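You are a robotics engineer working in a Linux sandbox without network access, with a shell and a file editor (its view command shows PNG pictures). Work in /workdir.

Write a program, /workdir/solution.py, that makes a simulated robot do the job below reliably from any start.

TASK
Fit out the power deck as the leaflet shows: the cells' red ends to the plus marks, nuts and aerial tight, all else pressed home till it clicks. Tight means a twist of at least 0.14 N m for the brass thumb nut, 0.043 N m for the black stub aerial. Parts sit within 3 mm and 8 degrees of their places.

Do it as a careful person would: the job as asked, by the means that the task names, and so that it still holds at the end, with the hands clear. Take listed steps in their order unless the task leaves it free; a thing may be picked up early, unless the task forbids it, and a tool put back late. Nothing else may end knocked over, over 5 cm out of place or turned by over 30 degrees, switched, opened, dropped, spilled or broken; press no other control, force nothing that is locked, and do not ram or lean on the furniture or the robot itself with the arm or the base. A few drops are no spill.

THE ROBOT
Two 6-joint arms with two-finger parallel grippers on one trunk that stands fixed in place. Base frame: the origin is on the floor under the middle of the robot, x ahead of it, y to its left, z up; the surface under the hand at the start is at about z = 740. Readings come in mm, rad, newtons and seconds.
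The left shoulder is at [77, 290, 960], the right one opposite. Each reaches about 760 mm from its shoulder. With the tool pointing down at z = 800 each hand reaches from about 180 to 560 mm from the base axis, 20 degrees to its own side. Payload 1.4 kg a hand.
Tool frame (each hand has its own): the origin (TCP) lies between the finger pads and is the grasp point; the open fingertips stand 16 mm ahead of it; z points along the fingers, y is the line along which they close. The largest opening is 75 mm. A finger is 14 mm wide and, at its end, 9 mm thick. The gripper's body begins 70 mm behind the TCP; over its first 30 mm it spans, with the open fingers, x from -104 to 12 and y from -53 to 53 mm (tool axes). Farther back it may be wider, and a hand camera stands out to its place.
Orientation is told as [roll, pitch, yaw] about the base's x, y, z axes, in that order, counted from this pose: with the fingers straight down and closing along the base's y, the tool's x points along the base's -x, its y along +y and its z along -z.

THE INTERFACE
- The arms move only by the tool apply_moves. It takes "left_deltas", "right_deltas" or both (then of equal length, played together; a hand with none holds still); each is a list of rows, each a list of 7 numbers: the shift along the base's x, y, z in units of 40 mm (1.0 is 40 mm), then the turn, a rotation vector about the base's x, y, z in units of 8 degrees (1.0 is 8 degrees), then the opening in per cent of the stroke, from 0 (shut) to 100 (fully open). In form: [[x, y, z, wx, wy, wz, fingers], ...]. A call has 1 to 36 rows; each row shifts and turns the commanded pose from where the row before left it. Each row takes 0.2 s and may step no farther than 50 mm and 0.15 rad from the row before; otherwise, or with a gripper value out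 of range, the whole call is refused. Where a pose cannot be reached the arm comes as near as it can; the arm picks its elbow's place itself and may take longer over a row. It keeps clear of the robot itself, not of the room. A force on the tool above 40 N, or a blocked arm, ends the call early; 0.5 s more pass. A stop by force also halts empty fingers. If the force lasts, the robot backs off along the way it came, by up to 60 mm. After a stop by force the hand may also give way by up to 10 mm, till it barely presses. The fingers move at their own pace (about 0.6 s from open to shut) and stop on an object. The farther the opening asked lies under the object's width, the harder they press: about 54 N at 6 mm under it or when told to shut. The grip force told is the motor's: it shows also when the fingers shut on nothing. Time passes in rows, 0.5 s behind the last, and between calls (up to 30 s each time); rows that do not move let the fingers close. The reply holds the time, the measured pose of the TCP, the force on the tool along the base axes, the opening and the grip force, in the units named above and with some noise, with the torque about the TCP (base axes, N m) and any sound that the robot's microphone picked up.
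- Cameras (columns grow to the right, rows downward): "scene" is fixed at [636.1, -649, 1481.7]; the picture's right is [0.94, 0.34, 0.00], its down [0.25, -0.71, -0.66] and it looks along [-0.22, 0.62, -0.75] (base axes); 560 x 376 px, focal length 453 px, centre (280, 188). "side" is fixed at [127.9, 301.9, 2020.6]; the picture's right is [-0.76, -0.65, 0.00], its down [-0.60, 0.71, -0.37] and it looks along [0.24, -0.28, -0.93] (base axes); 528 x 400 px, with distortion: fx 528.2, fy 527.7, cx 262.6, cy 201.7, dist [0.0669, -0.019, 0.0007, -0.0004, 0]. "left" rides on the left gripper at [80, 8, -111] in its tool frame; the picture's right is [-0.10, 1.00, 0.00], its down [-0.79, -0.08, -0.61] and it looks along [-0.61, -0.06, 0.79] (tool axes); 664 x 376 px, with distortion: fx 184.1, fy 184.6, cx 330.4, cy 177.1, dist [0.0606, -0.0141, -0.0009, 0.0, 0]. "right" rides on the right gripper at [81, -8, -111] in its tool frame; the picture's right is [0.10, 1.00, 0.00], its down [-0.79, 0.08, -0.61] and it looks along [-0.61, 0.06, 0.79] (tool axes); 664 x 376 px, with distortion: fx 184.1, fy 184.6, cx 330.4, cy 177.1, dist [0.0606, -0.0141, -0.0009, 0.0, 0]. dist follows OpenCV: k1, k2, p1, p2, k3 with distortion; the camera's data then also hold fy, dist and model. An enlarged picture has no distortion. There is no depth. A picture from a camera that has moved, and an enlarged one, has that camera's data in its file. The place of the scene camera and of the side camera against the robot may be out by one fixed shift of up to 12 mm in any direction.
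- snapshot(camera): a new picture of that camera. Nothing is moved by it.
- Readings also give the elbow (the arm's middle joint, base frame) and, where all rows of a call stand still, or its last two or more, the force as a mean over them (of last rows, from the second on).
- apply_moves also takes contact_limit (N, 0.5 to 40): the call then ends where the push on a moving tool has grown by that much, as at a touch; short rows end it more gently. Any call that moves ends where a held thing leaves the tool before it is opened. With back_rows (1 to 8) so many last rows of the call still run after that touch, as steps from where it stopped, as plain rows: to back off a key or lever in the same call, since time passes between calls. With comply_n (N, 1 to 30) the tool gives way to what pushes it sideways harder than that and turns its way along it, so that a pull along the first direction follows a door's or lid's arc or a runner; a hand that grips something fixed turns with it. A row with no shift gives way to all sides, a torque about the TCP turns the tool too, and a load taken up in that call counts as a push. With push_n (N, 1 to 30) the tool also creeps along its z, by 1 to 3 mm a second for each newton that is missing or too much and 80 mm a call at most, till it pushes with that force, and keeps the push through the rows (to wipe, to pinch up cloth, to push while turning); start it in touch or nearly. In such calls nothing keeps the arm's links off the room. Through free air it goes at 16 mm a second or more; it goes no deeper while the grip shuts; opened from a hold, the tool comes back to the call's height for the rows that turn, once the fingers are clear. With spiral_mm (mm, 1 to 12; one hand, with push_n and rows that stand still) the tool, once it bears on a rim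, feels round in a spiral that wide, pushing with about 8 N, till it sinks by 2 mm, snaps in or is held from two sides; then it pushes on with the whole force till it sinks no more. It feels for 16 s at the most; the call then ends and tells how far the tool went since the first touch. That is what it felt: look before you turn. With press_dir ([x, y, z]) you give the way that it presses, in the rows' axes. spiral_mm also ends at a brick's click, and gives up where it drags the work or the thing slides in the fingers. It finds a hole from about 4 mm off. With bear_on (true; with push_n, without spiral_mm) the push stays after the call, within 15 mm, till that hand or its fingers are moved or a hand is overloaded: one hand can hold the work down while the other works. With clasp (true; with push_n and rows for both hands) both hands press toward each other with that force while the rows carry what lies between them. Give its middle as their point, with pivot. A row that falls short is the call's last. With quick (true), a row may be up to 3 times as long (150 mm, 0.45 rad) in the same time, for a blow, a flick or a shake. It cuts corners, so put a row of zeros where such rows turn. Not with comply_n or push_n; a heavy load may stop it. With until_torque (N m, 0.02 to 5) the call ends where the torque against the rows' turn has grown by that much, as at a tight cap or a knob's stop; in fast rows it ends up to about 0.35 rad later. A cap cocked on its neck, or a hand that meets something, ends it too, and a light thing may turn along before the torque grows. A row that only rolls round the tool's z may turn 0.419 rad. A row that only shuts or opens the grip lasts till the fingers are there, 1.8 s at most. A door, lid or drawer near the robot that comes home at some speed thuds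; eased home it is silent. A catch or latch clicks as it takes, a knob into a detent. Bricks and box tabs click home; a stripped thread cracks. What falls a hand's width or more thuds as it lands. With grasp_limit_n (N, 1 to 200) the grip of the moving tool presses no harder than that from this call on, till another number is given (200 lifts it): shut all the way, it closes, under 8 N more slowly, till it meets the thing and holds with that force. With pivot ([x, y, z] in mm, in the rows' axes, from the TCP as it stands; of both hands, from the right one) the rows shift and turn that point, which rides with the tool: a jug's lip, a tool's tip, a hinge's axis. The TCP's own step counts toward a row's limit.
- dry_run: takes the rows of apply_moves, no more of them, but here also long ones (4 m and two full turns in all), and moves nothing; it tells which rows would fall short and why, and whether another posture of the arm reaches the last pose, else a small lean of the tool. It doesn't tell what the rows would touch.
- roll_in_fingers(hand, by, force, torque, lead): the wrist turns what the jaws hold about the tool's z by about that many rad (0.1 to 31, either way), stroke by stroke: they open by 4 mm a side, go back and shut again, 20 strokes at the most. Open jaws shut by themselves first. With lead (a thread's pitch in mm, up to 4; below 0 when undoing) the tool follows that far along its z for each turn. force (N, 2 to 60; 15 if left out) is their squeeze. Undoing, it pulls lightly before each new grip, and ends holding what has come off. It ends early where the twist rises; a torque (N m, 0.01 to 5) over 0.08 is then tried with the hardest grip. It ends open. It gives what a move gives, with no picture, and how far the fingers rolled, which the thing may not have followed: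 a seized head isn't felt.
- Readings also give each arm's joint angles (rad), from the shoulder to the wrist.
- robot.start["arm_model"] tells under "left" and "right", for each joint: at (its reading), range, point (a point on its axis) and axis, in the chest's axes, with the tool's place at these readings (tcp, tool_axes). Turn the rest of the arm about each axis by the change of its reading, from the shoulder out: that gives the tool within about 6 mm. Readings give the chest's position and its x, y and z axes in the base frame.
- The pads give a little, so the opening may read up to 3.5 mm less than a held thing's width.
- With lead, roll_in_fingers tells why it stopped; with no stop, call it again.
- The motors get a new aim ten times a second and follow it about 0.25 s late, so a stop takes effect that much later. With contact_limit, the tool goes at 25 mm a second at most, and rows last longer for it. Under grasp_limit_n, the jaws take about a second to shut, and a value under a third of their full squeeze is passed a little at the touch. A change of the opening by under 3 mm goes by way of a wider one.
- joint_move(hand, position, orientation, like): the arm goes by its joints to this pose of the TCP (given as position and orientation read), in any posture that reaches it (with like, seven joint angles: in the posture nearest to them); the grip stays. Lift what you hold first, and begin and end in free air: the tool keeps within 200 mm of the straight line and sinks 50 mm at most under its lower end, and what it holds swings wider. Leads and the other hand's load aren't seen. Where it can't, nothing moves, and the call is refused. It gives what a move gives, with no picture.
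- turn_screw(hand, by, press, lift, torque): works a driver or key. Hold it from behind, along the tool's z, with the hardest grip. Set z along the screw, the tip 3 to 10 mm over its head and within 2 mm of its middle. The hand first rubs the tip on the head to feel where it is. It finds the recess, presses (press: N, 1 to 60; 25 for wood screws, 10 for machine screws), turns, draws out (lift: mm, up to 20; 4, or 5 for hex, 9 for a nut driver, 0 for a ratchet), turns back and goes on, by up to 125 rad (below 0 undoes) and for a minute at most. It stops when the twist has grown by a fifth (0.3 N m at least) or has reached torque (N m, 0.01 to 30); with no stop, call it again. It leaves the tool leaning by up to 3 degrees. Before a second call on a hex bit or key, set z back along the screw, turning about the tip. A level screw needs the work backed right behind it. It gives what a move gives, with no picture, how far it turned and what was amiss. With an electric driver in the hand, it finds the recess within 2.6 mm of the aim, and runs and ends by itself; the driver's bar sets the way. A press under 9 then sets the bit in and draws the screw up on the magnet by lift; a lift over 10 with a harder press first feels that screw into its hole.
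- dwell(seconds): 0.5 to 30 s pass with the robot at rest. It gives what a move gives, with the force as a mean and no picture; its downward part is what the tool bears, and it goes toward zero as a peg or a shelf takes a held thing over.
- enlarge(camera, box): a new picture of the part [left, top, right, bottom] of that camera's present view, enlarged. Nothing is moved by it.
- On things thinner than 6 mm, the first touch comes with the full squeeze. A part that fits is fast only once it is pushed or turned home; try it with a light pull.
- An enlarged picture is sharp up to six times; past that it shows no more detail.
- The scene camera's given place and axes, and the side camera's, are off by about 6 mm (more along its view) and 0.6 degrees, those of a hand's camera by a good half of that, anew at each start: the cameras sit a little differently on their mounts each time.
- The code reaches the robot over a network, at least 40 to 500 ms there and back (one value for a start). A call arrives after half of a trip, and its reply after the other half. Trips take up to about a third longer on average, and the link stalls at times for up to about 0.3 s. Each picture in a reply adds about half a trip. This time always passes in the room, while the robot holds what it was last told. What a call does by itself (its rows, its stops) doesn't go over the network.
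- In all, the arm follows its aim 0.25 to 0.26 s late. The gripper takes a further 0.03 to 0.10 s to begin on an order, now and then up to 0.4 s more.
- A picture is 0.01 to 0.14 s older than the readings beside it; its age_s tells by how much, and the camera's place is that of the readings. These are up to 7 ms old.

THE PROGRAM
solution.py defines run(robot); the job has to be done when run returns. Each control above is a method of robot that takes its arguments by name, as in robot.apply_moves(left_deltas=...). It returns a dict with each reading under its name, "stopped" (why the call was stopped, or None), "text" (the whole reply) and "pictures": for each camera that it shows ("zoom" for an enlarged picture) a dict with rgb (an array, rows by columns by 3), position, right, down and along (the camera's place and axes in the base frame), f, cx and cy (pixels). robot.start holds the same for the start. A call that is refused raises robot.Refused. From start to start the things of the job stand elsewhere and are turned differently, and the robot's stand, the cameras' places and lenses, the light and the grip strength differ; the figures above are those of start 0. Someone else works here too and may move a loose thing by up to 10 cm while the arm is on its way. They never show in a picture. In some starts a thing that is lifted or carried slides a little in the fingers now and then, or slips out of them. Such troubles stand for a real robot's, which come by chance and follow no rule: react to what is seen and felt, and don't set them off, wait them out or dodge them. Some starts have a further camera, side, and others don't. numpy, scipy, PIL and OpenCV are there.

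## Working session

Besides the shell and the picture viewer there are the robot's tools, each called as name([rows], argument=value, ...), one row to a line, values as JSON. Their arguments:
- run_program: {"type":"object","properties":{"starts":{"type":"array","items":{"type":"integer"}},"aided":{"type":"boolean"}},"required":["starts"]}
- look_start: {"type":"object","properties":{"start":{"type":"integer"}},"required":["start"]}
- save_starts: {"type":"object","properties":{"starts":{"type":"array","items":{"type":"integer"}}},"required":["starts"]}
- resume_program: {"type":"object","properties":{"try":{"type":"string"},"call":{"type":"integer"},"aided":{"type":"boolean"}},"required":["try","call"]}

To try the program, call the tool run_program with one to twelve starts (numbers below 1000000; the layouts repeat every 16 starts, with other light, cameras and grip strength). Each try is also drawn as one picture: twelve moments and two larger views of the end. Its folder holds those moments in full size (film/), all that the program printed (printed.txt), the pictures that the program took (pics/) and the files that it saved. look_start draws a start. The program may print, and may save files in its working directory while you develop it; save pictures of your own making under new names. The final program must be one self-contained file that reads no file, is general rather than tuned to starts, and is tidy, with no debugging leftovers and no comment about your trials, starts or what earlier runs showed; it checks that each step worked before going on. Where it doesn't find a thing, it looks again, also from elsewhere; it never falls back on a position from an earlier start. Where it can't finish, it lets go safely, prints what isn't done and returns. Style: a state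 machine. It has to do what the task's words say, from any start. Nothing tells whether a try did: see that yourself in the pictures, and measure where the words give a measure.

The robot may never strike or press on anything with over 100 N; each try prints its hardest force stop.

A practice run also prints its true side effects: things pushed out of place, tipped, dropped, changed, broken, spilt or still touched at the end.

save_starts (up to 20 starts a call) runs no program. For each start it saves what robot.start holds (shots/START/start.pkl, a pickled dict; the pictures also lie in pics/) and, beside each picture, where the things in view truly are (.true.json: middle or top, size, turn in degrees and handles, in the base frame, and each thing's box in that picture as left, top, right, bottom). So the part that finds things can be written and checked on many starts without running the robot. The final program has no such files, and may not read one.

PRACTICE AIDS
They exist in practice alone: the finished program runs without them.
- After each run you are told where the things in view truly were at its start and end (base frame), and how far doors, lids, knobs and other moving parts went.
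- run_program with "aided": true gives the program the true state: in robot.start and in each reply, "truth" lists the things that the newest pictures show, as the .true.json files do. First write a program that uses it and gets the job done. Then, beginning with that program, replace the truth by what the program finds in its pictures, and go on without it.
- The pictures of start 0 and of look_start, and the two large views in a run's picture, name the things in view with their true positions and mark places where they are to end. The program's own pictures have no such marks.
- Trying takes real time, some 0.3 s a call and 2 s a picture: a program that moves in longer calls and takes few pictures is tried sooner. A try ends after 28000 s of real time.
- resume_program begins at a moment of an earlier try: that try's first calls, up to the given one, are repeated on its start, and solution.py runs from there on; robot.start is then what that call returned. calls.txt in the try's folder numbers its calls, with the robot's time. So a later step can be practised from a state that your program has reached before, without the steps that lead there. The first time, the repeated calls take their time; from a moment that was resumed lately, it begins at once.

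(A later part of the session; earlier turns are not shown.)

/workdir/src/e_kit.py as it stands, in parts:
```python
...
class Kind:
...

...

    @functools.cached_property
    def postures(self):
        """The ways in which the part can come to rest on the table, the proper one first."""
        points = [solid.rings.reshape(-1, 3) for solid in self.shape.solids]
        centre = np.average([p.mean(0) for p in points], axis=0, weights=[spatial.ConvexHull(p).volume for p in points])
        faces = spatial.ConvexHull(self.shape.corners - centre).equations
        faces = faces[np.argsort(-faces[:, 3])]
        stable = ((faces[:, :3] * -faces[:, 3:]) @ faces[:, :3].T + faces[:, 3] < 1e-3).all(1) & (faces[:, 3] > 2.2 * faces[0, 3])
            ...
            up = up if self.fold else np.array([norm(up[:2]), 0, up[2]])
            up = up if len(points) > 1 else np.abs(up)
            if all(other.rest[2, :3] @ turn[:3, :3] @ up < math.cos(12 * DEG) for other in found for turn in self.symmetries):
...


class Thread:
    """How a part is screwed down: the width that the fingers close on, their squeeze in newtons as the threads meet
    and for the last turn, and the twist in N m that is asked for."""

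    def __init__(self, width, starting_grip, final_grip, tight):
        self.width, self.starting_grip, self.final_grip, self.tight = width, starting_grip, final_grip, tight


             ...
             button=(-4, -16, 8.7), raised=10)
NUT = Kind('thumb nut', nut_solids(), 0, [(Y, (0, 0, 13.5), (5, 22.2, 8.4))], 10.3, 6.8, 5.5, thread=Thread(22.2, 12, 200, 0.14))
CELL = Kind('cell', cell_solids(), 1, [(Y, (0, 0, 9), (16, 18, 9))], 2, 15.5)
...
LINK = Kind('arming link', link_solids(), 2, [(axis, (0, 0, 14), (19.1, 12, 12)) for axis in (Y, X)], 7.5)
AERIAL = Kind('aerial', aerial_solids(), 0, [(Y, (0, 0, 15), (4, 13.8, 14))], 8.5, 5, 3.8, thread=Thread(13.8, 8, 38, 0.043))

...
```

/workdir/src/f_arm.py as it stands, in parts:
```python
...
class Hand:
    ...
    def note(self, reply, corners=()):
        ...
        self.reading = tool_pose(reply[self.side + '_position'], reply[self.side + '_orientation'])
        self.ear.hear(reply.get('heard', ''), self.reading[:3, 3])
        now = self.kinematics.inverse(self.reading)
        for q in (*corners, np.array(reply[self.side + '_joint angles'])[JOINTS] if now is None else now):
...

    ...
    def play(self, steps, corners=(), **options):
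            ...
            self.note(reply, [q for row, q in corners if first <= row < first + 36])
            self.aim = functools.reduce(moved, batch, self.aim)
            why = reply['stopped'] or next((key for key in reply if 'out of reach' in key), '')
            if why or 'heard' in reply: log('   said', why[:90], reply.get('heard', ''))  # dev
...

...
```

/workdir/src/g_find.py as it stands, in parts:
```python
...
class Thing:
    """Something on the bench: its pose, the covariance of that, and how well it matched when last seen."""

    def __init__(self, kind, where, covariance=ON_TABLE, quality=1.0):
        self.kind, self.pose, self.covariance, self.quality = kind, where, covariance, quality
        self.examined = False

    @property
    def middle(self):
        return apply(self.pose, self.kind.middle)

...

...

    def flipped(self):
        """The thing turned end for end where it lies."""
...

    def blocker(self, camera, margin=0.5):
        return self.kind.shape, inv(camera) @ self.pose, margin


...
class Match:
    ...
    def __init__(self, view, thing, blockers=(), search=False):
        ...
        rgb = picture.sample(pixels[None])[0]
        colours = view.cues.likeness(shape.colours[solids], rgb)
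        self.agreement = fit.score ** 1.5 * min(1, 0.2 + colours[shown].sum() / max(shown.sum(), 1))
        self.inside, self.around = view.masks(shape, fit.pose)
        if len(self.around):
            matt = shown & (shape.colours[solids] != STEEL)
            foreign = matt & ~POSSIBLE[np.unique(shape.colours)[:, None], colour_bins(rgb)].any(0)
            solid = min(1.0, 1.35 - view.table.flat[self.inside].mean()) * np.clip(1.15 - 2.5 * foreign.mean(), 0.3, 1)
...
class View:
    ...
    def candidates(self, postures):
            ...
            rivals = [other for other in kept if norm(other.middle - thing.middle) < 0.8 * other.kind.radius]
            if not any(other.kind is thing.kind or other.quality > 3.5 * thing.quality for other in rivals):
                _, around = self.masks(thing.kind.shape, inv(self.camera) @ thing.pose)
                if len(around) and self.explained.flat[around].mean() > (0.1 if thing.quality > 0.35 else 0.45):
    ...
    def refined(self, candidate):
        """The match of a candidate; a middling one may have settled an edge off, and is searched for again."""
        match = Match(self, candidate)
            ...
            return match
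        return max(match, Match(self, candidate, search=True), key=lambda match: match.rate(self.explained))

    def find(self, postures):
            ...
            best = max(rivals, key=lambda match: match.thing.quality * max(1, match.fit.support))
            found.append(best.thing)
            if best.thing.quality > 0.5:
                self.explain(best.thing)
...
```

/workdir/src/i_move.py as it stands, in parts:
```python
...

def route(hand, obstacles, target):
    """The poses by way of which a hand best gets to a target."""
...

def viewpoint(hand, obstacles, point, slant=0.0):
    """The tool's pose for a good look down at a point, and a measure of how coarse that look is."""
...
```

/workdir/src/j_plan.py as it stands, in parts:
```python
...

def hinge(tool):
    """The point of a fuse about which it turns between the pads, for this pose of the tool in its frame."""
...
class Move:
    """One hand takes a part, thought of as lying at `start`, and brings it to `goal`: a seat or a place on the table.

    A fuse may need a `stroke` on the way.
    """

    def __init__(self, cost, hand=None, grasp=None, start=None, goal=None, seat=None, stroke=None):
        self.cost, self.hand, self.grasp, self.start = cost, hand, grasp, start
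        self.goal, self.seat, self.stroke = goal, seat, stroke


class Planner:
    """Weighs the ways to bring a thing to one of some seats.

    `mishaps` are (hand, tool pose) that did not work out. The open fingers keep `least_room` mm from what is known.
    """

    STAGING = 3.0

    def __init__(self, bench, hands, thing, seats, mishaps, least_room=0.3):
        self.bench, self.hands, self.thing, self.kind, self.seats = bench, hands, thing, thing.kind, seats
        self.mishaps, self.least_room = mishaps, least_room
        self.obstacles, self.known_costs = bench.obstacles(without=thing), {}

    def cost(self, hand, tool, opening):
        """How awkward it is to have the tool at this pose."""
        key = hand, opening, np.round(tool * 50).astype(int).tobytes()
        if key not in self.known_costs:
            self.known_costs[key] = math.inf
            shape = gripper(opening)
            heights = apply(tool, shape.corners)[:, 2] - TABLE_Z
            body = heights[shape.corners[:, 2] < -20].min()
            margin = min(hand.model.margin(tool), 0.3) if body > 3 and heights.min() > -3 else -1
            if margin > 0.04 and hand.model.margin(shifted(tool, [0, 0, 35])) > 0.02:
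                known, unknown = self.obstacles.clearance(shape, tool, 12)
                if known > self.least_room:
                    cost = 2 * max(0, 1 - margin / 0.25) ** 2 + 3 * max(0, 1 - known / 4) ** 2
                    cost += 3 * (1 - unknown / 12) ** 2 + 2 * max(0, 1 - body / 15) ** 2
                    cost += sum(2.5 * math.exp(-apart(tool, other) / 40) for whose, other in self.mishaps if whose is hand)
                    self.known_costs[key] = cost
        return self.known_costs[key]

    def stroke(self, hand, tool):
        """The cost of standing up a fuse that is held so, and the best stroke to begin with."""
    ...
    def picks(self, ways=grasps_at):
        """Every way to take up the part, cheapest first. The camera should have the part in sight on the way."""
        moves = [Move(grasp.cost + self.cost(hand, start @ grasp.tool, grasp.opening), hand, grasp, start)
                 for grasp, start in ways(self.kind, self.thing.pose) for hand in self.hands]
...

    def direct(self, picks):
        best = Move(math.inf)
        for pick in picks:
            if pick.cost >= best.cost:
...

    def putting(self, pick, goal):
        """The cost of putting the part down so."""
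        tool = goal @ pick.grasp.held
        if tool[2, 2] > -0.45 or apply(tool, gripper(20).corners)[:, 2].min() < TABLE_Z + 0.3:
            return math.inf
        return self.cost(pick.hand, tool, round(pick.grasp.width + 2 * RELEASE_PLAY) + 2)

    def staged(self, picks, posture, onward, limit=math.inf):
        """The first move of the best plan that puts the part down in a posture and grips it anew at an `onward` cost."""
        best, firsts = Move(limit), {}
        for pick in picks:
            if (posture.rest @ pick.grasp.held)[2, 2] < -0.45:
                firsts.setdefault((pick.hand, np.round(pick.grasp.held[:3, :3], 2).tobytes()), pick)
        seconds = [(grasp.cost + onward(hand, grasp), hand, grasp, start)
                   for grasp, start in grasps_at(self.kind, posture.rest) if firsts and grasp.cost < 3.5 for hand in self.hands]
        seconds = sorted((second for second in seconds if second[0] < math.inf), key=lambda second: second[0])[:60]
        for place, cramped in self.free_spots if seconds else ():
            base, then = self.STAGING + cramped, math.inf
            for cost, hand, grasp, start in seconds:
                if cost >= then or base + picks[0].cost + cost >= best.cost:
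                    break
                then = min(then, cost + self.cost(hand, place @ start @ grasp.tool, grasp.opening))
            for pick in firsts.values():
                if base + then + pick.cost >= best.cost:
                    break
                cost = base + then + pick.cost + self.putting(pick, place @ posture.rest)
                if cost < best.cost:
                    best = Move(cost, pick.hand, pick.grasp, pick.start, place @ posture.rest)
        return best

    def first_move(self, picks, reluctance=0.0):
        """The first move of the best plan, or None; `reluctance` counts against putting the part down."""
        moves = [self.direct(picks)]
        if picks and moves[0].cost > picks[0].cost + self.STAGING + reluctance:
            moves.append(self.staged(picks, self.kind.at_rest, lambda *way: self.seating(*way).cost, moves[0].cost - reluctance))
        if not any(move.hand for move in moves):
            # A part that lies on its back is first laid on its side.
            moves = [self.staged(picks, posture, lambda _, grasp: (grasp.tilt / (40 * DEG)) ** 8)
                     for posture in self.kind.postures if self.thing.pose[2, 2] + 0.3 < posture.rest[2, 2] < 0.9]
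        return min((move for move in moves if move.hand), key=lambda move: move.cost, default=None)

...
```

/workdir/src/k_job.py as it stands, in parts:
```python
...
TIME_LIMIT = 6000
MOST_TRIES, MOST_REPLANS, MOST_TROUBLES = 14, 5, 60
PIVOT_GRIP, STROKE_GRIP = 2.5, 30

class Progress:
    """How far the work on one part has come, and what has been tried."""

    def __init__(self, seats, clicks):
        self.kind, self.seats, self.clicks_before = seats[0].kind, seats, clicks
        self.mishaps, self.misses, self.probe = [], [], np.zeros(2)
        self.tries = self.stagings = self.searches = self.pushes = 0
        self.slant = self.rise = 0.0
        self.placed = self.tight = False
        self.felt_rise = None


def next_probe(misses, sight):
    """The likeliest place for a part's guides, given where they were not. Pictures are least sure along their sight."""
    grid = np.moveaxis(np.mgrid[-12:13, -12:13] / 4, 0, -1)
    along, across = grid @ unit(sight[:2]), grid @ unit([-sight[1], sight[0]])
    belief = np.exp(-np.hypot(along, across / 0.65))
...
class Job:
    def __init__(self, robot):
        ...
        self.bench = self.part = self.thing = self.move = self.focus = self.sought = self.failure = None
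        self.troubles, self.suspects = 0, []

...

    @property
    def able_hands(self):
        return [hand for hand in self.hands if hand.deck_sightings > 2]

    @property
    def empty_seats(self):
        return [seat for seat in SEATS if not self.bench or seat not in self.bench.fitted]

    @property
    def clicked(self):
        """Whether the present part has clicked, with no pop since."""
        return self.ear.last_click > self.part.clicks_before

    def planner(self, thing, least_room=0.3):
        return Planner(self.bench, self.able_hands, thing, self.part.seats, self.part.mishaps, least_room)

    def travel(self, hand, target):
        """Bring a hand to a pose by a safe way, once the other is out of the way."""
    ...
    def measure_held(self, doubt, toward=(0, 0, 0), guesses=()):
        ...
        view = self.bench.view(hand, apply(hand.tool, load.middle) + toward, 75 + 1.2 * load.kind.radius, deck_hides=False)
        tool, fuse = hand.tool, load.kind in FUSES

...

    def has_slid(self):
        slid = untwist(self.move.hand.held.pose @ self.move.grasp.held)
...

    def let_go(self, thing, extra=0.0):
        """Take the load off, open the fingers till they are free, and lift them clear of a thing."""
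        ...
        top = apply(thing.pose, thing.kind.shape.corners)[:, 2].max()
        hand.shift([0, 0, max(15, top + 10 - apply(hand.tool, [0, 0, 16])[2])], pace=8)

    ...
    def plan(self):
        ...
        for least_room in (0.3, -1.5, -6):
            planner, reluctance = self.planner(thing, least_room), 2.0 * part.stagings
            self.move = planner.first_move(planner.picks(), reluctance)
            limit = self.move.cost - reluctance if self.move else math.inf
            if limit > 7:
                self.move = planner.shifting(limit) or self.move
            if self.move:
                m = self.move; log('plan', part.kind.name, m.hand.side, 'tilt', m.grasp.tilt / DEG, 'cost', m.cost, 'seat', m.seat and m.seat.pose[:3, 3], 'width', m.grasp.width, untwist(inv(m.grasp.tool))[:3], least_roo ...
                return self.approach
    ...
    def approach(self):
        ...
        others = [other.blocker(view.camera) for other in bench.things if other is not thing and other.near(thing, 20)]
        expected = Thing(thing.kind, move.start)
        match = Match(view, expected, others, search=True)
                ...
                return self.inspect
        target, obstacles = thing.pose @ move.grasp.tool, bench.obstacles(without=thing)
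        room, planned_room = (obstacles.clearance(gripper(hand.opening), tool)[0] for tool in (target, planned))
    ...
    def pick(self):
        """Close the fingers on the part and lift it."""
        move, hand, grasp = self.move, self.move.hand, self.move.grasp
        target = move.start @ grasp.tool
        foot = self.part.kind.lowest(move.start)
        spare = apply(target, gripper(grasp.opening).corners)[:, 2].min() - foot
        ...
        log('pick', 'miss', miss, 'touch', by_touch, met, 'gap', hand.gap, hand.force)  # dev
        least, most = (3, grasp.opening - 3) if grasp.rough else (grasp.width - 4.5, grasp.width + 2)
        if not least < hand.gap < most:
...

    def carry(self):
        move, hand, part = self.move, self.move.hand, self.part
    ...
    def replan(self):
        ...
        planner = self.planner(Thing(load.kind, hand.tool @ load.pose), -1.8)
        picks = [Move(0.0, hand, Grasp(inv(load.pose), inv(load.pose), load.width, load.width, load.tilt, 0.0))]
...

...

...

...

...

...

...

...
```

```bash
cd /workdir; cat > /tmp/e1.py <<'EOF'
exec(open('/workdir/dev/ed.py').read())
f='src/e_kit.py'
sub(f,'''    @functools.cached_property
    def postures(self):
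        """The ways in which the part can come to rest on the table, the proper one first."""
        points = [solid.rings.reshape(-1, 3) for solid in self.shape.solids]
        centre = np.average([p.mean(0) for p in points], axis=0, weights=[spatial.ConvexHull(p).volume for p in points])
        faces = spatial.ConvexHull(self.shape.corners - centre).equations
''','''    def turns_left(self, posture):
        """How many quarter turns lie between a posture and the proper one."""
        nearest = max(self.at_rest.rest[2, :3] @ symmetry[:3, :3] @ posture.rest[2, :3] for symmetry in self.symmetries)
        return math.acos(np.clip(nearest, -1, 1)) / (math.pi / 2)

    @functools.cached_property
    def centre_of_mass(self):
        points = [solid.rings.reshape(-1, 3) for solid in self.shape.solids]
        return np.average([p.mean(0) for p in points], axis=0, weights=[spatial.ConvexHull(p).volume for p in points])

    @functools.cached_property
    def postures(self):
        """The ways in which the part can come to rest on the table, the proper one first."""
        faces = spatial.ConvexHull(self.shape.corners - self.centre_of_mass).equations
''')
sub(f,"up = up if len(points) > 1 else np.abs(up)","up = up if len(self.shape.solids) > 1 else np.abs(up)")
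sub(f,'''    """How a part is screwed down: the width that the fingers close on, their squeeze in newtons as the threads meet
    and for the last turn, and the twist in N m that is asked for."""

    def __init__(self, width, starting_grip, final_grip, tight):
        self.width, self.starting_grip, self.final_grip, self.tight = width, starting_grip, final_grip, tight
''','''    """How a part is screwed down: the width that the fingers close on, the height of their tips above its seat, their
    squeeze in newtons as the threads meet and for the last turn, and the twist in N m that is asked for."""

    def __init__(self, width, height, starting_grip, final_grip, tight):
        self.width, self.height, self.starting_grip, self.final_grip, self.tight = width, height, starting_grip, final_grip, tight
''')
sub(f,"10.3, 6.8, 5.5, thread=Thread(22.2, 12, 200, 0.14))","10.3, 6.8, 6.1,\n           thread=Thread(22.2, 11.8, 12, 200, 0.14))")
sub(f,"[(Y, (0, 0, 15), (4, 13.8, 14))], 8.5, 5, 3.8, thread=Thread(13.8, 8, 38, 0.043))","[(Y, (0, 0, 17), (4, 13.8, 11))], 10.5, 5, 3.8,\n              thread=Thread(13.8, 14.5, 8, 38, 0.043))")

f='src/j_plan.py'
sub(f,'''def hinge(tool):''','''def table_cost(tool, opening, table=TABLE_Z):
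    """How awkward a pose of the tool is on account of the table alone."""
    corners = gripper(opening).corners
    heights = apply(tool, corners)[:, 2] - table
    body = heights[corners[:, 2] < -20].min()
    return 2 * max(0, 1 - body / 15) ** 2 if body > 3 and heights.min() > -3 else math.inf


@functools.lru_cache(4096)
def releasing(kind, posture, grasp):
    """The cost and the pose of letting a part go so that it ends in a posture. It may lean, if it will fall that way."""
    rest = min((posture.rest @ symmetry for symmetry in kind.symmetries), key=lambda rest: (rest @ grasp.held)[2, 2])
    axis = unit(np.cross((rest @ grasp.held)[:3, 2], DOWN) + 1e-9)
    points = (kind.shape.corners - kind.centre_of_mass) @ rest[:3, :3].T
    depth = -points[:, 2].min()
    tipping = math.atan2((points[points[:, 2] < 0.7 - depth] @ np.cross(DOWN, axis)).max(), depth)
    options = []
    for lean in np.linspace(0, max(0, tipping - 12 * DEG), 4):
        where = pose(turn=rot(axis * lean)) @ rest
        where[2, 3] -= kind.lowest(where)
        drop = max(0, 0.5 - apply(where @ grasp.held, gripper(round(grasp.width)).corners)[:, 2].min())
        where[2, 3] += drop
        tool = where @ grasp.held
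        cost = (lean / (30 * DEG)) ** 2 + (drop / 2.5) ** 2 + 3 * (1 + tool[2, 2]) + table_cost(tool, grasp.opening, 0)
        options.append((cost if drop < 7 else math.inf, where))
    return min(options, key=lambda option: option[0])


def hinge(tool):''')
sub(f,'''    """One hand takes a part, thought of as lying at `start`, and brings it to `goal`: a seat or a place on the table.

    A fuse may need a `stroke` on the way.
    """

    def __init__(self, cost, hand=None, grasp=None, start=None, goal=None, seat=None, stroke=None):
        self.cost, self.hand, self.grasp, self.start = cost, hand, grasp, start
        self.goal, self.seat, self.stroke = goal, seat, stroke
''','''    """One hand takes a part, thought of as lying at `start`, and brings it to `goal`: a seat or a place on the table.

    A fuse may need a `stroke` on the way. On the table, the part is to end in the posture with the number `rank`.
    """

    def __init__(self, cost, hand=None, grasp=None, start=None, goal=None, seat=None, stroke=None, rank=None):
        self.cost, self.hand, self.grasp, self.start = cost, hand, grasp, start
        self.goal, self.seat, self.stroke, self.rank = goal, seat, stroke, rank
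''')
between(f,'''    """Weighs the ways to bring a thing to one of some seats.''','''    def stroke(self, hand, tool):''','''    """Weighs the ways to bring a thing to one of some seats.

    `mishaps` are (hand, tool pose) that did not work out, and `puts` the ranks of the postures that the part has been
    put down in so far. The fingers keep `least_room` mm from what is known.
    """

    STAGING = 3.0

    def __init__(self, bench, hands, thing, seats, mishaps, puts, least_room):
        self.bench, self.hands, self.thing, self.kind, self.seats = bench, hands, thing, thing.kind, seats
        self.mishaps, self.puts, self.least_room = mishaps, puts, least_room
        self.obstacles, self.known_costs = bench.obstacles(without=thing), {}

    def cost(self, hand, tool, opening, shut=None):
        """How awkward it is to have the tool at this pose, and to close it to `shut` there."""
        key = hand, opening, np.round(tool * 50).astype(int).tobytes()
        if key not in self.known_costs:
            self.known_costs[key] = math.inf
            cost = table_cost(tool, opening)
            margin = min(hand.model.margin(tool), 0.3) if cost < math.inf else -1
            if margin > 0.04 and hand.model.margin(shifted(tool, [0, 0, 35])) > 0.02:
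                known, unknown = self.obstacles.clearance(gripper(opening), tool, 12)
                if shut and known < 6:
                    known = min(known, self.obstacles.clearance(gripper(round(shut)), tool, 12)[0])
                if known > self.least_room:
                    cost += 2 * max(0, 1 - margin / 0.25) ** 2 + 3 * max(0, 1 - known / 4) ** 2 + 3 * (1 - unknown / 12) ** 2
                    cost += sum(2.5 * math.exp(-apart(tool, other) / 40) for whose, other in self.mishaps if whose is hand)
                    self.known_costs[key] = cost
        return self.known_costs[key]

''')
sub(f,"self.cost(hand, start @ grasp.tool, grasp.opening), hand, grasp, start)","self.cost(hand, start @ grasp.tool, grasp.opening, grasp.width), hand, grasp, start)")
sub(f,'''    def direct(self, picks):
        best = Move(math.inf)''','''    def direct(self, picks):
        """The best move that takes the part straight to a seat."""
        best = Move(math.inf)''')
s=open(f).read(); i=s.index('    def putting(self, pick, goal):')
s=s[:i]+'''    def putting(self, pick, goal):
        """How awkward it is to let go of the part at this pose."""
        return self.cost(pick.hand, goal @ pick.grasp.held, round(pick.grasp.width + 2 * RELEASE_PLAY) + 2)

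    def onward(self, hand, grasp, posture):
        """The cost from a grip on a part that lay so: of seating it or, roughly, of turning it further first."""
        kind = self.kind
        turns = [self.STAGING + releasing(kind, other, grasp)[0] + 4 + 7 * kind.turns_left(other)
                 for other in kind.postures if kind.turns_left(other) < kind.turns_left(posture) - 0.2]
        return min([self.seating(hand, grasp).cost, *turns])

    def staged(self, picks, rank, best):
        """The first move of the best plan that puts the part down in a posture and grips it anew, if that beats `best`."""
        posture, firsts = self.kind.postures[rank], {}
        base = self.STAGING + len(self.puts) + 2.5 * self.puts.count(rank)
        for pick in (pick for pick in picks if base + pick.cost < best.cost):
            firsts.setdefault((pick.hand, np.round(pick.grasp.held[:3, :3], 2).tobytes()), pick)
        firsts = [(base + pick.cost + cost, pick, where) for pick in firsts.values()
                  for cost, where in [releasing(self.kind, posture, pick.grasp)]]
        firsts = sorted((first for first in firsts if first[0] < best.cost), key=lambda first: first[0])[:60]
        onward = functools.cache(lambda hand, grasp: grasp.cost + self.onward(hand, grasp, posture))
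        seconds = [(onward(hand, grasp), hand, grasp, start)
                   for grasp, start in grasps_at(self.kind, posture.rest) if firsts and grasp.cost < 3.5 for hand in self.hands]
        seconds = sorted((second for second in seconds if second[0] < math.inf), key=lambda second: second[0])[:60]
        for place, cramped in self.free_spots if seconds else ():
            then = math.inf
            for cost, hand, grasp, start in seconds:
                if cost >= then or firsts[0][0] + cramped + cost >= best.cost:
                    break
                then = min(then, cost + self.cost(hand, place @ start @ grasp.tool, grasp.opening))
            for cost, pick, where in firsts:
                if cost + cramped + then >= best.cost:
                    break
                cost += cramped + then + self.putting(pick, place @ where)
                if cost < best.cost:
                    best = Move(cost, pick.hand, pick.grasp, pick.start, place @ where, rank=rank)
        return best

    def by_table(self, picks, best):
        """The same for any posture that is no worse than the present one."""
        kind = self.kind
        for rank in np.argsort([kind.turns_left(posture) for posture in kind.postures]):
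            if kind.turns_left(kind.postures[rank]) < kind.turns_left(self.thing.posture) + 0.2:
                best = self.staged(picks, rank, best)
        return best

    def fetching(self):
        """The first move of the best plan for a part that lies loose. If all are awkward, rough grips count too."""
        picks = self.picks()
        best = self.by_table(picks, self.direct(picks))
        return self.by_table(self.picks(rough_grasps_at), best) if best.cost > 7 + len(self.puts) else best

    def riddance(self, pick):
        """A move that only puts the part down somewhere free, as near to one of its postures as can be."""
        kind, best = self.kind, Move(math.inf)
        hanging = kind.posture(TOOL_DOWN @ pick.grasp.held[:3, :3].T)
        for rank, posture in enumerate([*kind.postures, hanging]):
            effort, where = releasing(kind, posture, pick.grasp)
            effort += 10 if posture is hanging else 3 * kind.turns_left(posture)
            for place, cramped in self.free_spots:
                cost = effort + cramped + (self.putting(pick, place @ where) if effort + cramped < best.cost else 0)
                if cost < best.cost:
                    best = Move(cost, pick.hand, pick.grasp, pick.start, place @ where, rank=rank)
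        return best
'''
open(f,'w').write(s)

f='src/i_move.py'
between(f,'def route(hand, obstacles, target):','def viewpoint(','''def closeness(hand, obstacles, shape, way, limit):
    """How much nearer than it should a hand comes to things along a way, summed till that passes a limit."""
    ends, tools = (hand.tool, way[-1]), [hand.model.tool(q, hand.sense) for q in [hand.q, *hand.path(way)[0]]]
    rooms, total = [room_at(hand, obstacles, shape, tool) for tool in ends], 0.0
    for before, after in zip(tools, tools[1:]):
        length = apart(before, after) / 12
        for share in np.arange(math.ceil(length), 0, -1) / max(1, math.ceil(length)):
            tool = moved(before, difference(before, after) * share)
            wanted = min(15, *(room + 0.3 * apart(tool, end) - 1 for room, end in zip(rooms, ends)))
            room = room_at(hand, obstacles, shape, tool)
            total += (max(0, wanted - room) + 20 * max(0, min(wanted, 3) - room)) * length / math.ceil(length)
        total += 40 * (min(apart(after, end) for end in ends) > 30 and hand.model.margin(after) < 0)
        if total > limit:
            break
    return total


def route(hand, obstacles, target):
    """The poses by way of which a hand best gets to a target: it may rise, draw in, back off or pass its home pose."""
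    start, shape, best = hand.tool, hand.bulk(), (math.inf, [target])
    for rise, pull, back, by_home in ((0, 0, 0, 0), (20, 0, 0, 0), (45, 0, 0, 0), (90, 0, 0, 0), (0, 0, 70, 0), (60, 60, 0, 0),
                                      (130, 130, 0, 0), (60, 0, 0, 1), (110, 110, 0, 1)):
        ends = [lifted(hand, tool @ pose([0, 0, -back]), np.clip(TABLE_Z + 90 + rise - tool[2, 3], 0, rise), pull)
                for tool in (start, target)]
        way = [tool for tool, near in zip(ends, (start, target)) if norm(tool - near) > 5 and hand.model.margin(tool) > 0]
        way[len(way) // 2:len(way) // 2] = [hand.home] * by_home
        best = min(best, (closeness(hand, obstacles, shape, way + [target], best[0]), way + [target]), key=lambda option: option[0])
        if best[0] < 1:
            break
    log('route', hand.side, rise, pull, back, by_home, round(best[0]))  # dev
    return best[1]


''')

f='src/g_find.py'
sub(f,'''    """Something on the bench: its pose, the covariance of that, and how well it matched when last seen."""

    def __init__(self, kind, where, covariance=ON_TABLE, quality=1.0):
        self.kind, self.pose, self.covariance, self.quality = kind, where, covariance, quality
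        self.examined = False
''','''    """Something on the bench: its pose, the covariance of that, and how well it matched when last seen.

    `runners_up` are other poses that matched nearly as well, in its own frame.
    """

    def __init__(self, kind, where, covariance=ON_TABLE, quality=1.0):
        self.kind, self.pose, self.covariance, self.quality = kind, where, covariance, quality
        self.examined, self.runners_up = False, []
''')
between(f,'    def flipped(self):','    def blocker(','''    def lookalikes(self):
        """What the thing may be mistaken for: itself turned by quarters where it lies, and its runners-up."""
        quarters = (1, 2, 3) if self.kind.fold == 1 or abs(self.pose[2, 2]) < 0.9 else (1,) * (self.kind.fold == 2)
        poses = [turned_about(self.middle, rot_z(k * math.pi / 2)) @ self.pose for k in quarters]
        return [Thing(self.kind, where) for where in poses + [self.pose @ other for other in self.runners_up]]

''')
sub(f,'''        colours = view.cues.likeness(shape.colours[solids], rgb)
''','''        colours, matt = view.cues.likeness(shape.colours[solids], rgb), shown & (shape.colours[solids] != STEEL)
        # Steel mirrors its surroundings, so its colour tells little against the rest.
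        colours[~matt] = np.maximum(colours[~matt], 0.8 * colours[matt].sum() / max(matt.sum(), 5))
''')
sub(f,'''            matt = shown & (shape.colours[solids] != STEEL)
''','')
sub(f,'''            if not any(other.kind is thing.kind or other.quality > 3.5 * thing.quality for other in rivals):
''','''            twins = [other.posture for other in rivals if other.kind is thing.kind]
            if len(twins) < 3 and thing.posture not in twins and all(other.quality < 3.5 * thing.quality for other in rivals):
''')
sub(f,'''        """The match of a candidate; a middling one may have settled an edge off, and is searched for again."""''','''        """The match of a candidate; a middling one may have settled an edge or a quarter turn off, and is tried again."""''')
sub(f,'''        return max(match, Match(self, candidate, search=True), key=lambda match: match.rate(self.explained))''','''        others = [Match(self, other) for other in match.thing.lookalikes() if candidate.kind.radius < 25]
        return max(match, Match(self, candidate, search=True), *others, key=lambda match: match.rate(self.explained))''')
sub(f,'''            found.append(best.thing)
''','''            best.thing.runners_up = [inv(best.thing.pose) @ match.thing.pose for match in rivals
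                                     if match is not best and match.thing.kind is best.thing.kind]
            found.append(best.thing)
''')

f='src/f_arm.py'
sub(f,'''        self.ear.hear(reply.get('heard', ''), self.reading[:3, 3])
''','')
sub(f,'''            self.aim = functools.reduce(moved, batch, self.aim)
''','''            self.ear.hear(reply.get('heard', ''), self.tool[:3, 3])
            self.aim = functools.reduce(moved, batch, self.aim)
''')
EOF
python3 /tmp/e1.py; cat dev/ed.py; cd runs; grep -h "^[0-9]* pick miss" 02[0-3]*/dbg.txt | wc -l; python3 - <<'EOF'
import glob,re,collections,numpy as np
D=collections.defaultdict(list)
for f in sorted(glob.glob('/workdir/runs/02[1-3]*/dbg.txt')):
    k=None
    for l in open(f):
        m=re.match(r'\d+ plan (.*) (left|right) tilt.* width ([\d.]+).*',l)
        if m: k=(m[1],float(m[3])) if 'rough' not in l else None
        m=re.match(r'\d+ pick miss .* gap ([\d.]+)',l)
        if m and k: D[k].append(round(float(m[1])-k[1],1))
for k,v in sorted(D.items()): print(k,len(v),sorted(v)[:4],np.median(v),sorted(v)[-5:])
EOF
```

```text
def sub(f,a,b,c=1):
    f='/workdir/'+f; s=open(f).read(); assert a in s,(f,a); open(f,'w').write(s.replace(a,b,c))
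def between(f,a,b,new):
    f='/workdir/'+f; s=open(f).read(); i=s.index(a); j=s.index(b,i) if b else len(s); open(f,'w').write(s[:i]+new+s[j:])
499
('aerial', 13.8) 33 [-2.0, -1.9, -1.9, -1.7] -1.5 [-0.7, -0.5, -0.5, -0.5, -0.3]
('arming link', 12.0) 24 [-1.7, -1.6, -1.6, -1.5] -1.4 [-1.2, -1.2, -1.1, -1.1, -1.1]
('blue fuse', 18.9) 45 [-1.8, -1.6, -1.6, -1.5] -1.3 [10.4, 10.4, 10.6, 10.6, 10.8]
('board', 45.7) 10 [-1.7, -1.6, -1.6, -1.5] -1.45 [-1.4, -1.2, -1.2, -1.2, -1.1]
('board', 47.3) 16 [-1.5, -1.4, -1.3, -1.3] -1.2 [-1.2, -1.1, -1.1, -1.0, 10.4]
('cell', 18.0) 66 [-8.7, -2.8, -2.3, -2.2] -1.7 [-1.5, -1.5, -1.5, -1.4, 11.2]
('charger', 13.9) 23 [-1.6, -1.5, -1.5, -1.5] -1.3 [-1.2, -1.2, -1.2, -1.0, -0.8]
('charger', 29.8) 6 [-1.4, -1.3, -1.3, -1.3] -1.3 [-1.3, -1.3, -1.3, -1.1, -1.0]
('clamp', 16.0) 25 [-1.2, -1.2, -1.2, -1.1] -1.0 [-0.7, -0.7, -0.5, 11.1, 11.2]
('driver', 13.9) 57 [-1.7, -1.6, -1.6, -1.6] -1.3 [-1.1, 6.5, 6.7, 10.6, 11.5]
('receiver', 21.8) 19 [-1.4, -1.3, -1.3, -1.3] -1.0 [-0.8, -0.7, -0.6, -0.6, -0.2]
('receiver', 35.7) 10 [-1.2, -1.2, -1.1, -1.0] -1.0 [-1.0, -0.8, -0.7, -0.7, -0.6]
('red fuse', 18.9) 36 [-1.8, -1.7, -1.6, -1.5] -1.3 [-1.2, -1.2, -1.1, -1.0, -0.9]
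('relay', 15.8) 25 [-15.6, -1.5, -1.5, -1.4] -1.2 [-0.7, 0.5, 0.7, 0.8, 0.9]
('relay', 17.8) 3 [-1.4, -1.2, -1.1] -1.2 [-1.4, -1.2, -1.1]
('thumb nut', 22.2) 60 [-2.4, -2.3, -2.2, -2.2] -1.9 [-1.5, -1.4, -1.4, -1.4, 10.7]
```

```bash
cd /workdir; cat > /tmp/e2.py <<'EOF'
exec(open('/workdir/dev/ed.py').read())
f='src/k_job.py'
sub(f,"MOST_TRIES, MOST_REPLANS, MOST_TROUBLES = 14, 5, 60","MOST_TRIES, MOST_REPLANS, MOST_REVIEWS, MOST_TROUBLES = 14, 5, 25, 60")
between(f,'class Progress:','def next_probe','''class Progress:
    """How far the work on one part has come, and what has been tried.

    Once the part is on its seat, `rise` is how much too high it shows and `felt_rise` how much too high it feels.
    """

    def __init__(self, seats, clicks):
        self.kind, self.seats, self.clicks_before = seats[0].kind, seats, clicks
        self.mishaps, self.puts, self.misses, self.probe = [], [], [], np.zeros(2)
        self.tries = self.searches = self.pushes = 0
        self.slant = self.rise = 0.0
        self.placed = self.tight = self.stood_pull = self.in_review = False
        self.felt_rise = None


''')
sub(f,"self.troubles, self.suspects = 0, []","self.troubles, self.reviews, self.suspects = 0, 0, []")
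sub(f,'''    def planner(self, thing, least_room=0.3):
        return Planner(self.bench, self.able_hands, thing, self.part.seats, self.part.mishaps, least_room)
''','''    @property
    def clicks_owed(self):
        """How many of the fitted parts have popped loose, by the count of clicks and pops."""
        return sum(seat.kind.clicks for seat in self.bench.fitted) - self.ear.clicks + self.ear.pops

    def planner(self, thing, least_room):
        return Planner(self.bench, self.able_hands, thing, self.part.seats, self.part.mishaps, self.part.puts, least_room)

    def seat_at(self, where, slack=1):
        """The empty seat that a part at this pose sits in, and its goal there; or None."""
        kind = self.part.kind
        for seat, symmetry in itertools.product(self.part.seats, kind.symmetries):
            offset = difference(self.bench.goal(seat) @ symmetry, where) / slack
            if norm(offset[:2]) < 2 and offset[2] < kind.entry and norm(offset[3:]) < 9 * DEG:
                return seat, self.bench.goal(seat) @ symmetry
        return None
''')
between(f,'        tool, fuse = hand.tool, load.kind in FUSES','    def has_slid','''        tool, kind = hand.tool, load.kind

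        def match_at(where, doubt, turn):
            lever = motion_at((tool @ where)[:3, 3] - apply(tool, [0, 0, 10]))
            covariance = np.linalg.inv(spread(tool, [doubt, 0.4, doubt], [1, turn, 1]))
            return Match(view, Thing(kind, tool @ where, lever @ covariance @ lever.T), search=True)

        def matches():
            if kind in FUSES:
                # A fuse's top face fits at any slant, so its slants are tried one by one and weighed by the edges they explain.
                yield max((match_at(guess, doubt, 2) for guess in guesses or [load.pose]), key=lambda match: match.fit.support)
                slants = [load.pose @ turned_about(kind.middle, rot_y(slant * DEG)) for slant in range(-30, 31, 6)]
                yield max((match_at(slant, 6, 2) for slant in slants), key=lambda match: match.fit.support)
                return
            if kind.radius < 22 or not kind.fold:
                # A small part's pitch hardly shows, so it counts as unchanged unless another pitch fits far better.
                steady = match_at(load.pose, doubt, 0.03)
                pitched = match_at(load.pose, doubt, 3 * doubt) if steady.fit.score < 0.89 else steady
                yield pitched if pitched.fit.score > steady.fit.score + 0.11 else steady
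            else:
                yield match_at(load.pose, doubt, 3 * doubt)
            yield match_at(load.pose, 6, 18 if kind.fold else 7)

        for match in matches():
            log('held', match.agreement, match.fit.score, difference(load.pose, inv(tool) @ match.thing.pose) / [1, 1, 1, DEG, DEG, DEG], hand.gap, load.gauged)  # dev
            if match.agreement > 0.4 and load.may_lie_at(inv(tool) @ match.thing.pose):
                load.update(inv(tool) @ match.thing.pose, hand.model.mount)
                break

''')
sub(f,'''    def let_go(self, thing, extra=0.0):''','''    def comes_free(self, point):
        """Lift the held part a little. If its seat comes along, the part is caught in it and goes back down."""
        hand, pops = self.move.hand, self.ear.pops
        touch = hand.tool
        for rise in (3.5, 6.5):
            hand.line(shifted(touch, [0, 0, rise]))
            host_popped = self.part.kind.thread and self.ear.pops > pops
            if host_popped:
                break
        raised = self.bench.raised(hand, point)
        log('  pull', raised, hand.force, hand.lag[:3], host_popped)  # dev
        if host_popped or raised > 2.2:
            hand.line(touch)
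            return False
        return True

    def let_go(self, thing, extra=0.0):''')
sub(f,'''        hand.shift([0, 0, max(15, top + 10 - apply(hand.tool, [0, 0, 16])[2])], pace=8)''','''        closing = hand.tool[:3, 1]
        up = closing * (closing @ DOWN) - DOWN
        hand.shift(up / up[2] * max(15, top + 10 - apply(hand.tool, [0, 0, 16])[2]), pace=8)''')
sub(f,'''            planner, reluctance = self.planner(thing, least_room), 2.0 * part.stagings
            self.move = planner.first_move(planner.picks(), reluctance)
            limit = self.move.cost - reluctance if self.move else math.inf
            if limit > 7:
                self.move = planner.shifting(limit) or self.move
            if self.move:
''','''            move = self.planner(thing, least_room).fetching()
            if move.hand:
                self.move = move
''')
sub(f,"least_room, 'rough' * m.grasp.rough)","least_room, 'rank', m.rank, 'up', thing.pose[2, :3], 'rough' * m.grasp.rough)")
between(f,'        expected = Thing(thing.kind, move.start)','        target, obstacles = thing.pose','''        match = Match(view, Thing(thing.kind, move.start), others, search=True)
        log('close', match.agreement, match.fit.score, difference(move.start, match.thing.pose) / [1, 1, 1, DEG, DEG, DEG], 'lowest', thing.kind.lowest(match.thing.pose) - TABLE_Z)  # dev
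        rivals = [Match(view, other, others, search=True) for other in thing.lookalikes() if match.agreement < 0.75]
        rival = max(rivals, key=lambda rival: rival.agreement, default=match)
        if rivals: log('  rivals', [round(r.agreement, 2) for r in rivals])  # dev
        if rival.agreement > max(0.5, match.agreement + 0.1):
            thing.pose, thing.runners_up = rival.thing.settled().pose, []
            return self.plan
        if match.agreement < 0.35:
            self.part.mishaps.append((hand, planned))
            bench.doubted.append(thing)
            return self.choose
        thing.pose = move.start = match.thing.settled().pose
        thing.runners_up = []
        if self.seat_at(thing.pose) and self.part.pushes < 3:
            move.seat, move.goal = self.seat_at(thing.pose)
            self.part.placed = True
            bench.things.remove(thing)
            return self.inspect
''')
sub(f,'''        move, hand, grasp = self.move, self.move.hand, self.move.grasp
        target = move.start @ grasp.tool
        foot = self.part.kind.lowest(move.start)''','''        move, hand, grasp, part = self.move, self.move.hand, self.move.grasp, self.part
        target = move.start @ grasp.tool
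        foot = part.kind.lowest(move.start)''')
between(f,'        least, most = (3, grasp.opening - 3)','    def carry(self):','''        least, most = (3, grasp.opening - 3) if grasp.rough else (grasp.width - 4.5, grasp.width + (0.2 if part.tries < 5 else 2))
        if not least < hand.gap < most:
            part.mishaps.append((hand, target))
            hand.grip(grasp.opening)
            hand.line(target @ STANDOFF)
            return self.choose
        hand.held = Load(part.kind, shifted(inv(grasp.held), -miss * [1, 0, not met]), grasp.width)
        if grasp.rough:
            hand.held.width, hand.held.replans = hand.gap + 1, MOST_REPLANS
        self.bench.things.remove(self.thing)
        part.pushes, part.felt_rise, part.stood_pull, part.in_review = 0, None, False, False
        if self.seat_at(move.start, 2) and not self.comes_free(move.start[:3, 3]):
            move.seat, move.goal = self.seat_at(move.start, 2)
            part.placed = part.stood_pull = True
            return self.press
        hand.shift([0, 0, 25])
        return self.carry

''')
between(f,'        picks = [Move(0.0, hand, Grasp(inv(load.pose)','        log(\'replan\'','''        pick = Move(0.0, hand, Grasp(inv(load.pose), inv(load.pose), load.width, round(load.width + 7), load.tilt, 0.0))
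        part.tries += 0.5
        load.replans += 1
        move = Move(math.inf)
        if load.replans <= MOST_REPLANS and part.tries < MOST_TRIES and not self.failure:
            move = planner.direct([pick])
            move.cost -= 3
            move = planner.staged([pick], 0, move)
        move = move if move.hand else planner.riddance(pick)
        if not move.hand:
            return self.set_down
''')
sub(f,"        self.part.stagings += 1\n","        self.part.puts.append(self.move.rank)\n")
between(f,'        """Lower the part into its guides."""','        hand.line(shifted(touch, [0, 0, max(5','''        """Lower the part into its guides."""
        hand, kind, pops = self.move.hand, self.part.kind, self.ear.pops
        if kind.thread:
            hand.grip(0, squeeze=kind.thread.starting_grip)
        hand.advance(self.tool_for([*self.part.probe, -2]), step=2.5)
        if kind.thread:
            hand.bear(4.5)
        else:
            for force, below in ((8, math.inf), (16, (kind.entry - 1) * kind.clicks)):
                if kind.caught < self.offset()[2] < below and not self.clicked:
                    hand.press(force)
        log('  at', self.offset()[:3] @ self.bench.deck[:3, :3], self.offset()[3:] @ self.bench.deck[:3, :3] / DEG, 'F', hand.force, 'lag', hand.lag[:3])  # dev
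        if self.offset()[2] > kind.caught and not (self.ear.pops > pops if kind.thread else self.clicked):
            return self.feel
        self.part.placed = True
        hand.shift(-0.7 * hand.lag[:3] * [1, 1, 0])
        return self.start_thread if kind.thread else self.press

    def feel(self):
        """The part seems to have landed on the rim of its guides: note where, lift it, and choose where to try next."""
        move, hand, part, kind = self.move, self.move.hand, self.part, self.part.kind
        self.measure_held(1, 5 * DOWN)
        if abs(self.offset()[2] - kind.entry) < 2 and not hand.held.gauged:
            self.gauge_at(kind.entry)
        part.misses.append(self.offset()[:2])
        touch = hand.tool
        if not self.comes_free(move.goal[:3, 3]):
            part.placed = True
            return self.start_thread if kind.thread else self.press
''')
sub(f,'''        hand.line(shifted(touch, [0, 0, max(5, kind.entry + 5 - difference(move.goal, touch @ hand.held.pose)[2])]))
''','''        if self.offset()[2] < kind.entry + 2.5:
            hand.shift([0, 0, kind.entry + 5 - self.offset()[2]])
''')
between(f,'        part.rise = offset[2] * there','        self.thing, part.placed = match.thing, False','''        part.rise, tilt = offset[2] * there, norm(offset[3:5]) * there
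        if kind.thread:
            home = part.tight and part.rise < (7 if move.seat.on else 3)
        elif not kind.clicks:
            home = there and part.rise < 2 and tilt < 1.5 * DEG
        elif part.felt_rise is None:
            home = self.clicked and part.rise < 1.8 and tilt < 4 * DEG and not part.misses
        else:
            home = abs(part.felt_rise) < 3.3 and (self.clicked or (there and (part.stood_pull or part.in_review)))
        if home:
            return self.seated
        is_host = any(seat.on is move.seat for seat in bench.fitted)
        if not (there or is_host or (kind.clicks and self.clicked)):
            return self.lost
        part.pushes += 1
        if kind.thread:
            return self.screw if part.pushes < 5 else self.give_up(f'the {kind.name} would not tighten')
        if part.pushes < 3:
            return self.push_home
        if is_host or part.stood_pull:
            return self.seated
''')
between(f,'        hand.advance(shifted(tool, 8 * DOWN))','        log(\'  pushed\'','''        if hand.advance(shifted(tool, 8 * DOWN)):
            if self.ear.clicks == clicks:
                hand.press(23)
            hand.press(9)
        self.part.felt_rise = self.part.rise + hand.tool[2, 3] - tool[2, 3]
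''')
sub(f,"        hand.grip(8 if self.suspects else 34)\n","        hand.grip(next((gap for gap in (34, 20) if planner.obstacles.clearance(gripper(gap), hand.tool)[0] > 2), 8))\n")
sub(f,"lambda other: hand.model.margin(other) > 0.08 and obstacles.clearance(shape, other)[0] > 0.3, tools)))","lambda other: hand.model.margin(other) > 0.08 and obstacles.clearance(shape, shifted(other, 2 * DOWN))[0] > 0.3, tools)))")
sub(f,"[0, 0, kind.floor + 17.5]","[0, 0, kind.thread.height + 16]")
sub(f,"max(14, kind.top - kind.floor + 10)","max(14, kind.top - kind.thread.height + 12)")
sub(f,'''                if self.part.tight:
                    break
        return self.release
''','''                if self.part.tight:
                    break
        if self.part.tight and move.seat.on and self.clicks_owed > 0:
            hand.line(hand.tool)
            hand.press(14)
        return self.release
''')
between(f,'        clipped = [seat for seat in bench.fitted if seat.kind.clicks]','    # ----- states for when','''        if ear.popped_at is not None:
            self.suspects = sorted((seat for seat in bench.fitted if seat.kind.clicks and seat is not move.seat),
                                   key=lambda seat: norm((bench.goal(seat)[:3, 3] - ear.popped_at)[:2]))
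        if self.clicks_owed <= 0 or not self.suspects or self.reviews == MOST_REVIEWS:
            self.suspects = []
            ear.pops -= self.clicks_owed
        self.part = ear.popped_at = None
        return self.review if self.suspects else self.choose

    def review(self):
        """Press a part that may have come loose once more."""
        seat = self.suspects.pop(0)
        self.reviews += 1
        self.part = Progress([seat], self.ear.clicks)
        self.part.placed, self.part.in_review, self.part.pushes = True, True, 1
        self.move = Move(0.0, self.move.hand, goal=self.bench.deck @ self.bench.fitted[seat], seat=seat)
        self.bench.set_fitted(seat, None)
        log('review', seat.kind.name)  # dev
        return self.push_home

''')
sub(f,"part.placed, part.tight, part.felt_rise, part.tries = False, False, None, part.tries + 1","part.placed = part.tight = part.in_review = part.stood_pull = False\n        part.felt_rise, part.tries = None, part.tries + 1")
EOF
python3 /tmp/e2.py; grep -n "stagings\|flipped\|first_move\|shifting" src/*.py dev/*.py; grep -n "def measure_held" -A45 src/k_job.py | head -60
```

```text
dev/plan.py:24:                m=Planner(b,hands,th,[p for kk,p in todo if kk is K],[]).first_move(3*k)
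125:    def measure_held(self, doubt, toward=(0, 0, 0), guesses=()):
126-        """Measure the held part between the fingers, near one of some guesses, and the hand against the deck."""
127-        hand, load = self.move.hand, self.move.hand.held
128-        view = self.bench.view(hand, apply(hand.tool, load.middle) + toward, 75 + 1.2 * load.kind.radius, deck_hides=False)
129-        tool, kind = hand.tool, load.kind
130-
131-        def match_at(where, doubt, turn):
132-            lever = motion_at((tool @ where)[:3, 3] - apply(tool, [0, 0, 10]))
133-            covariance = np.linalg.inv(spread(tool, [doubt, 0.4, doubt], [1, turn, 1]))
134-            return Match(view, Thing(kind, tool @ where, lever @ covariance @ lever.T), search=True)
135-
136-        def matches():
137-            if kind in FUSES:
138-                # A fuse's top face fits at any slant, so its slants are tried one by one and weighed by the edges they explain.
139-                yield max((match_at(guess, doubt, 2) for guess in guesses or [load.pose]), key=lambda match: match.fit.support)
140-                slants = [load.pose @ turned_about(kind.middle, rot_y(slant * DEG)) for slant in range(-30, 31, 6)]
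141-                yield max((match_at(slant, 6, 2) for slant in slants), key=lambda match: match.fit.support)
142-                return
143-            if kind.radius < 22 or not kind.fold:
144-                # A small part's pitch hardly shows, so it counts as unchanged unless another pitch fits far better.
145-                steady = match_at(load.pose, doubt, 0.03)
146-                pitched = match_at(load.pose, doubt, 3 * doubt) if steady.fit.score < 0.89 else steady
147-                yield pitched if pitched.fit.score > steady.fit.score + 0.11 else steady
148-            else:
149-                yield match_at(load.pose, doubt, 3 * doubt)
150-            yield match_at(load.pose, 6, 18 if kind.fold else 7)
151-
152-        for match in matches():
153-            log('held', match.agreement, match.fit.score, difference(load.pose, inv(tool) @ match.thing.pose) / [1, 1, 1, DEG, DEG, DEG], hand.gap, load.gauged)  # dev
154-            if match.agreement > 0.4 and load.may_lie_at(inv(tool) @ match.thing.pose):
155-                load.update(inv(tool) @ match.thing.pose, hand.model.mount)
156-                break
157-
158-    def has_slid(self):
159-        slid = untwist(self.move.hand.held.pose @ self.move.grasp.held)
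160-        return norm(slid[:3]) > 4 or norm(slid[3:]) > 6 * DEG
161-
162-    def offset(self):
163-        """How far the held part is from its goal."""
164-        return difference(self.move.goal, self.move.hand.tool @ self.move.hand.held.pose)
165-
166-    def tool_for(self, shift):
167-        """The tool's pose that holds the part at its goal, shifted by so much."""
168-        return shifted(self.move.goal, shift) @ inv(self.move.hand.held.pose)
169-
170-    def gauge_at(self, height):
```

```bash
cd /workdir; cat > /tmp/e3.py <<'EOF'
exec(open('/workdir/dev/ed.py').read())
f='src/k_job.py'
between(f,'        hand, pops = self.move.hand, self.ear.pops\n        touch = hand.tool','    def let_go','''        hand, kind = self.move.hand, self.part.kind
        touch, pops = hand.tool, self.ear.pops
        hand.line(shifted(touch, [0, 0, min(6.5, kind.entry)]))
        raised = self.bench.raised(hand, point)
        log('  pull', raised, hand.force, hand.lag[:3], self.ear.pops - pops)  # dev
        if raised > 2.2 or (kind.thread and self.ear.pops > pops):
            hand.line(touch)
            return False
        return True

''')
EOF
python3 /tmp/e3.py
cat > dev/pl.py <<'EOF'
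# pl.py run:call : replan from a saved 'plan' state
exec(open('/workdir/dev/st.py').read()); import time, os
for a in sys.argv[1:]:
    run,call=a.split(':'); job=job_at(run,int(call),'plan'); job.part.felt_rise=None; job.part.puts=[]
    job.part.tries=1; job.part.mishaps=job.part.mishaps[:int(os.environ.get('M',0))] if 'os' in globals() else []
    t=time.time(); print(job.thing.middle, job.thing.pose[2,:3]); job.move=None; job.plan(); m=job.move
    if m: 
        tool=m.start@m.grasp.tool; end=m.goal@m.grasp.held; print('   tool z',tool[:3,2],'y',tool[:3,1],'margin %.2f'%m.hand.model.margin(tool),'goal',m.goal[:3,3],'up',m.goal[2,:3],'end z',end[:3,2],'open',m.grasp.opening,'gcost',round(m.grasp.cost,2),'%.1fs'%(time.time()-t))
EOF
export OPENBLAS_NUM_THREADS=1; python3 dev/pl.py 023_start133:504 023_start140:522 023_start138:149
python3 - <<'EOF'
import glob,re,collections,numpy as np
D=collections.defaultdict(list)
for f in sorted(glob.glob('/workdir/runs/02[2-3]*/dbg.txt')):
    for l in open(f):
        m=re.match(r'\d+ +result ([a-z ]+) ([\d.]+) \[(.*?)\] \[(.*?)\] (\w+)',l)
        if m and m[5]=='True' and float(m[2])>.3: D[m[1]].append(round(float(np.hypot(*list(map(float,m[4].split()))[:2])),1))
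for k,v in sorted(D.items()): print(k,len(v),np.median(v),sorted(v)[-6:])
EOF
```

```text
state (504, 'plan', 'driver')
[ 316.82 -139.44  750.42] [-0.  0. -1.]
plan driver right tilt 142.5 cost 13.726979325494924 seat None width 13.9 [-5.89  0.    1.92] 0.3 rank 4 up [-0.  0. -1.] 
   tool z [-0.32  0.52 -0.79] y [-0.86 -0.52 -0.  ] margin 0.26 goal [ 380.76 -148.63  755.72] up [ 0.   -0.87 -0.48] end z [-0.2   0.35 -0.92] open 25 gcost 0.43 10.5s
state (522, 'plan', 'driver')
[274.37 472.02 748.04] [1. 0. 0.]
plan driver left tilt 97.5 cost 5.0197966884068865 seat None width 13.9 [14.48 -0.    9.59] 0.3 rank 1 up [1. 0. 0.] 
   tool z [-0.    0.13 -0.99] y [-1.   -0.02 -0.  ] margin 0.71 goal [535.8  241.95 746.05] up [0.97 0.   0.23] end z [ 0.    0.36 -0.93] open 25 gcost 0.25 2.4s
state (149, 'plan', 'thumb nut')
[ 527.76 -254.06  748.73] [ 0.  0. -1.]
plan thumb nut right tilt 135.0 cost 12.73226213115147 seat None width 22.2 [-5.05 -0.    4.45] 0.3 rank 3 up [ 0.  0. -1.] 
   tool z [ 0.68  0.21 -0.71] y [-0.29  0.96 -0.  ] margin 0.92 goal [ 325.53 -219.02  755.34] up [-0.96 -0.   -0.27] end z [-0.25  0.43 -0.87] open 33 gcost 0.48 7.1s
aerial 10 1.0 [1.0, 1.0, 1.2, 1.5, 1.5, 2.3]
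arming link 10 1.0 [0.8, 1.2, 1.3, 1.4, 1.5, 2.7]
blue fuse 10 1.25 [1.2, 1.3, 1.3, 1.5, 1.7, 1.9]
cell 23 0.7 [1.3, 1.4, 1.8, 1.9, 5.2, 5.9]
charger 11 0.6 [0.6, 0.7, 0.8, 0.8, 0.9, 1.1]
clamp 12 0.6499999999999999 [0.7, 0.8, 1.0, 1.2, 1.6, 2.0]
driver 17 0.7 [0.8, 1.0, 1.2, 2.9, 3.1, 3.6]
receiver 18 1.1 [1.5, 1.8, 1.9, 1.9, 2.8, 3.5]
red fuse 15 1.6 [1.6, 2.1, 2.3, 2.6, 3.0, 3.3]
relay 9 2.0 [1.8, 2.0, 2.2, 2.2, 5.2, 5.2]
thumb nut 20 0.6 [0.9, 0.9, 1.0, 1.0, 1.2, 2.0]
```

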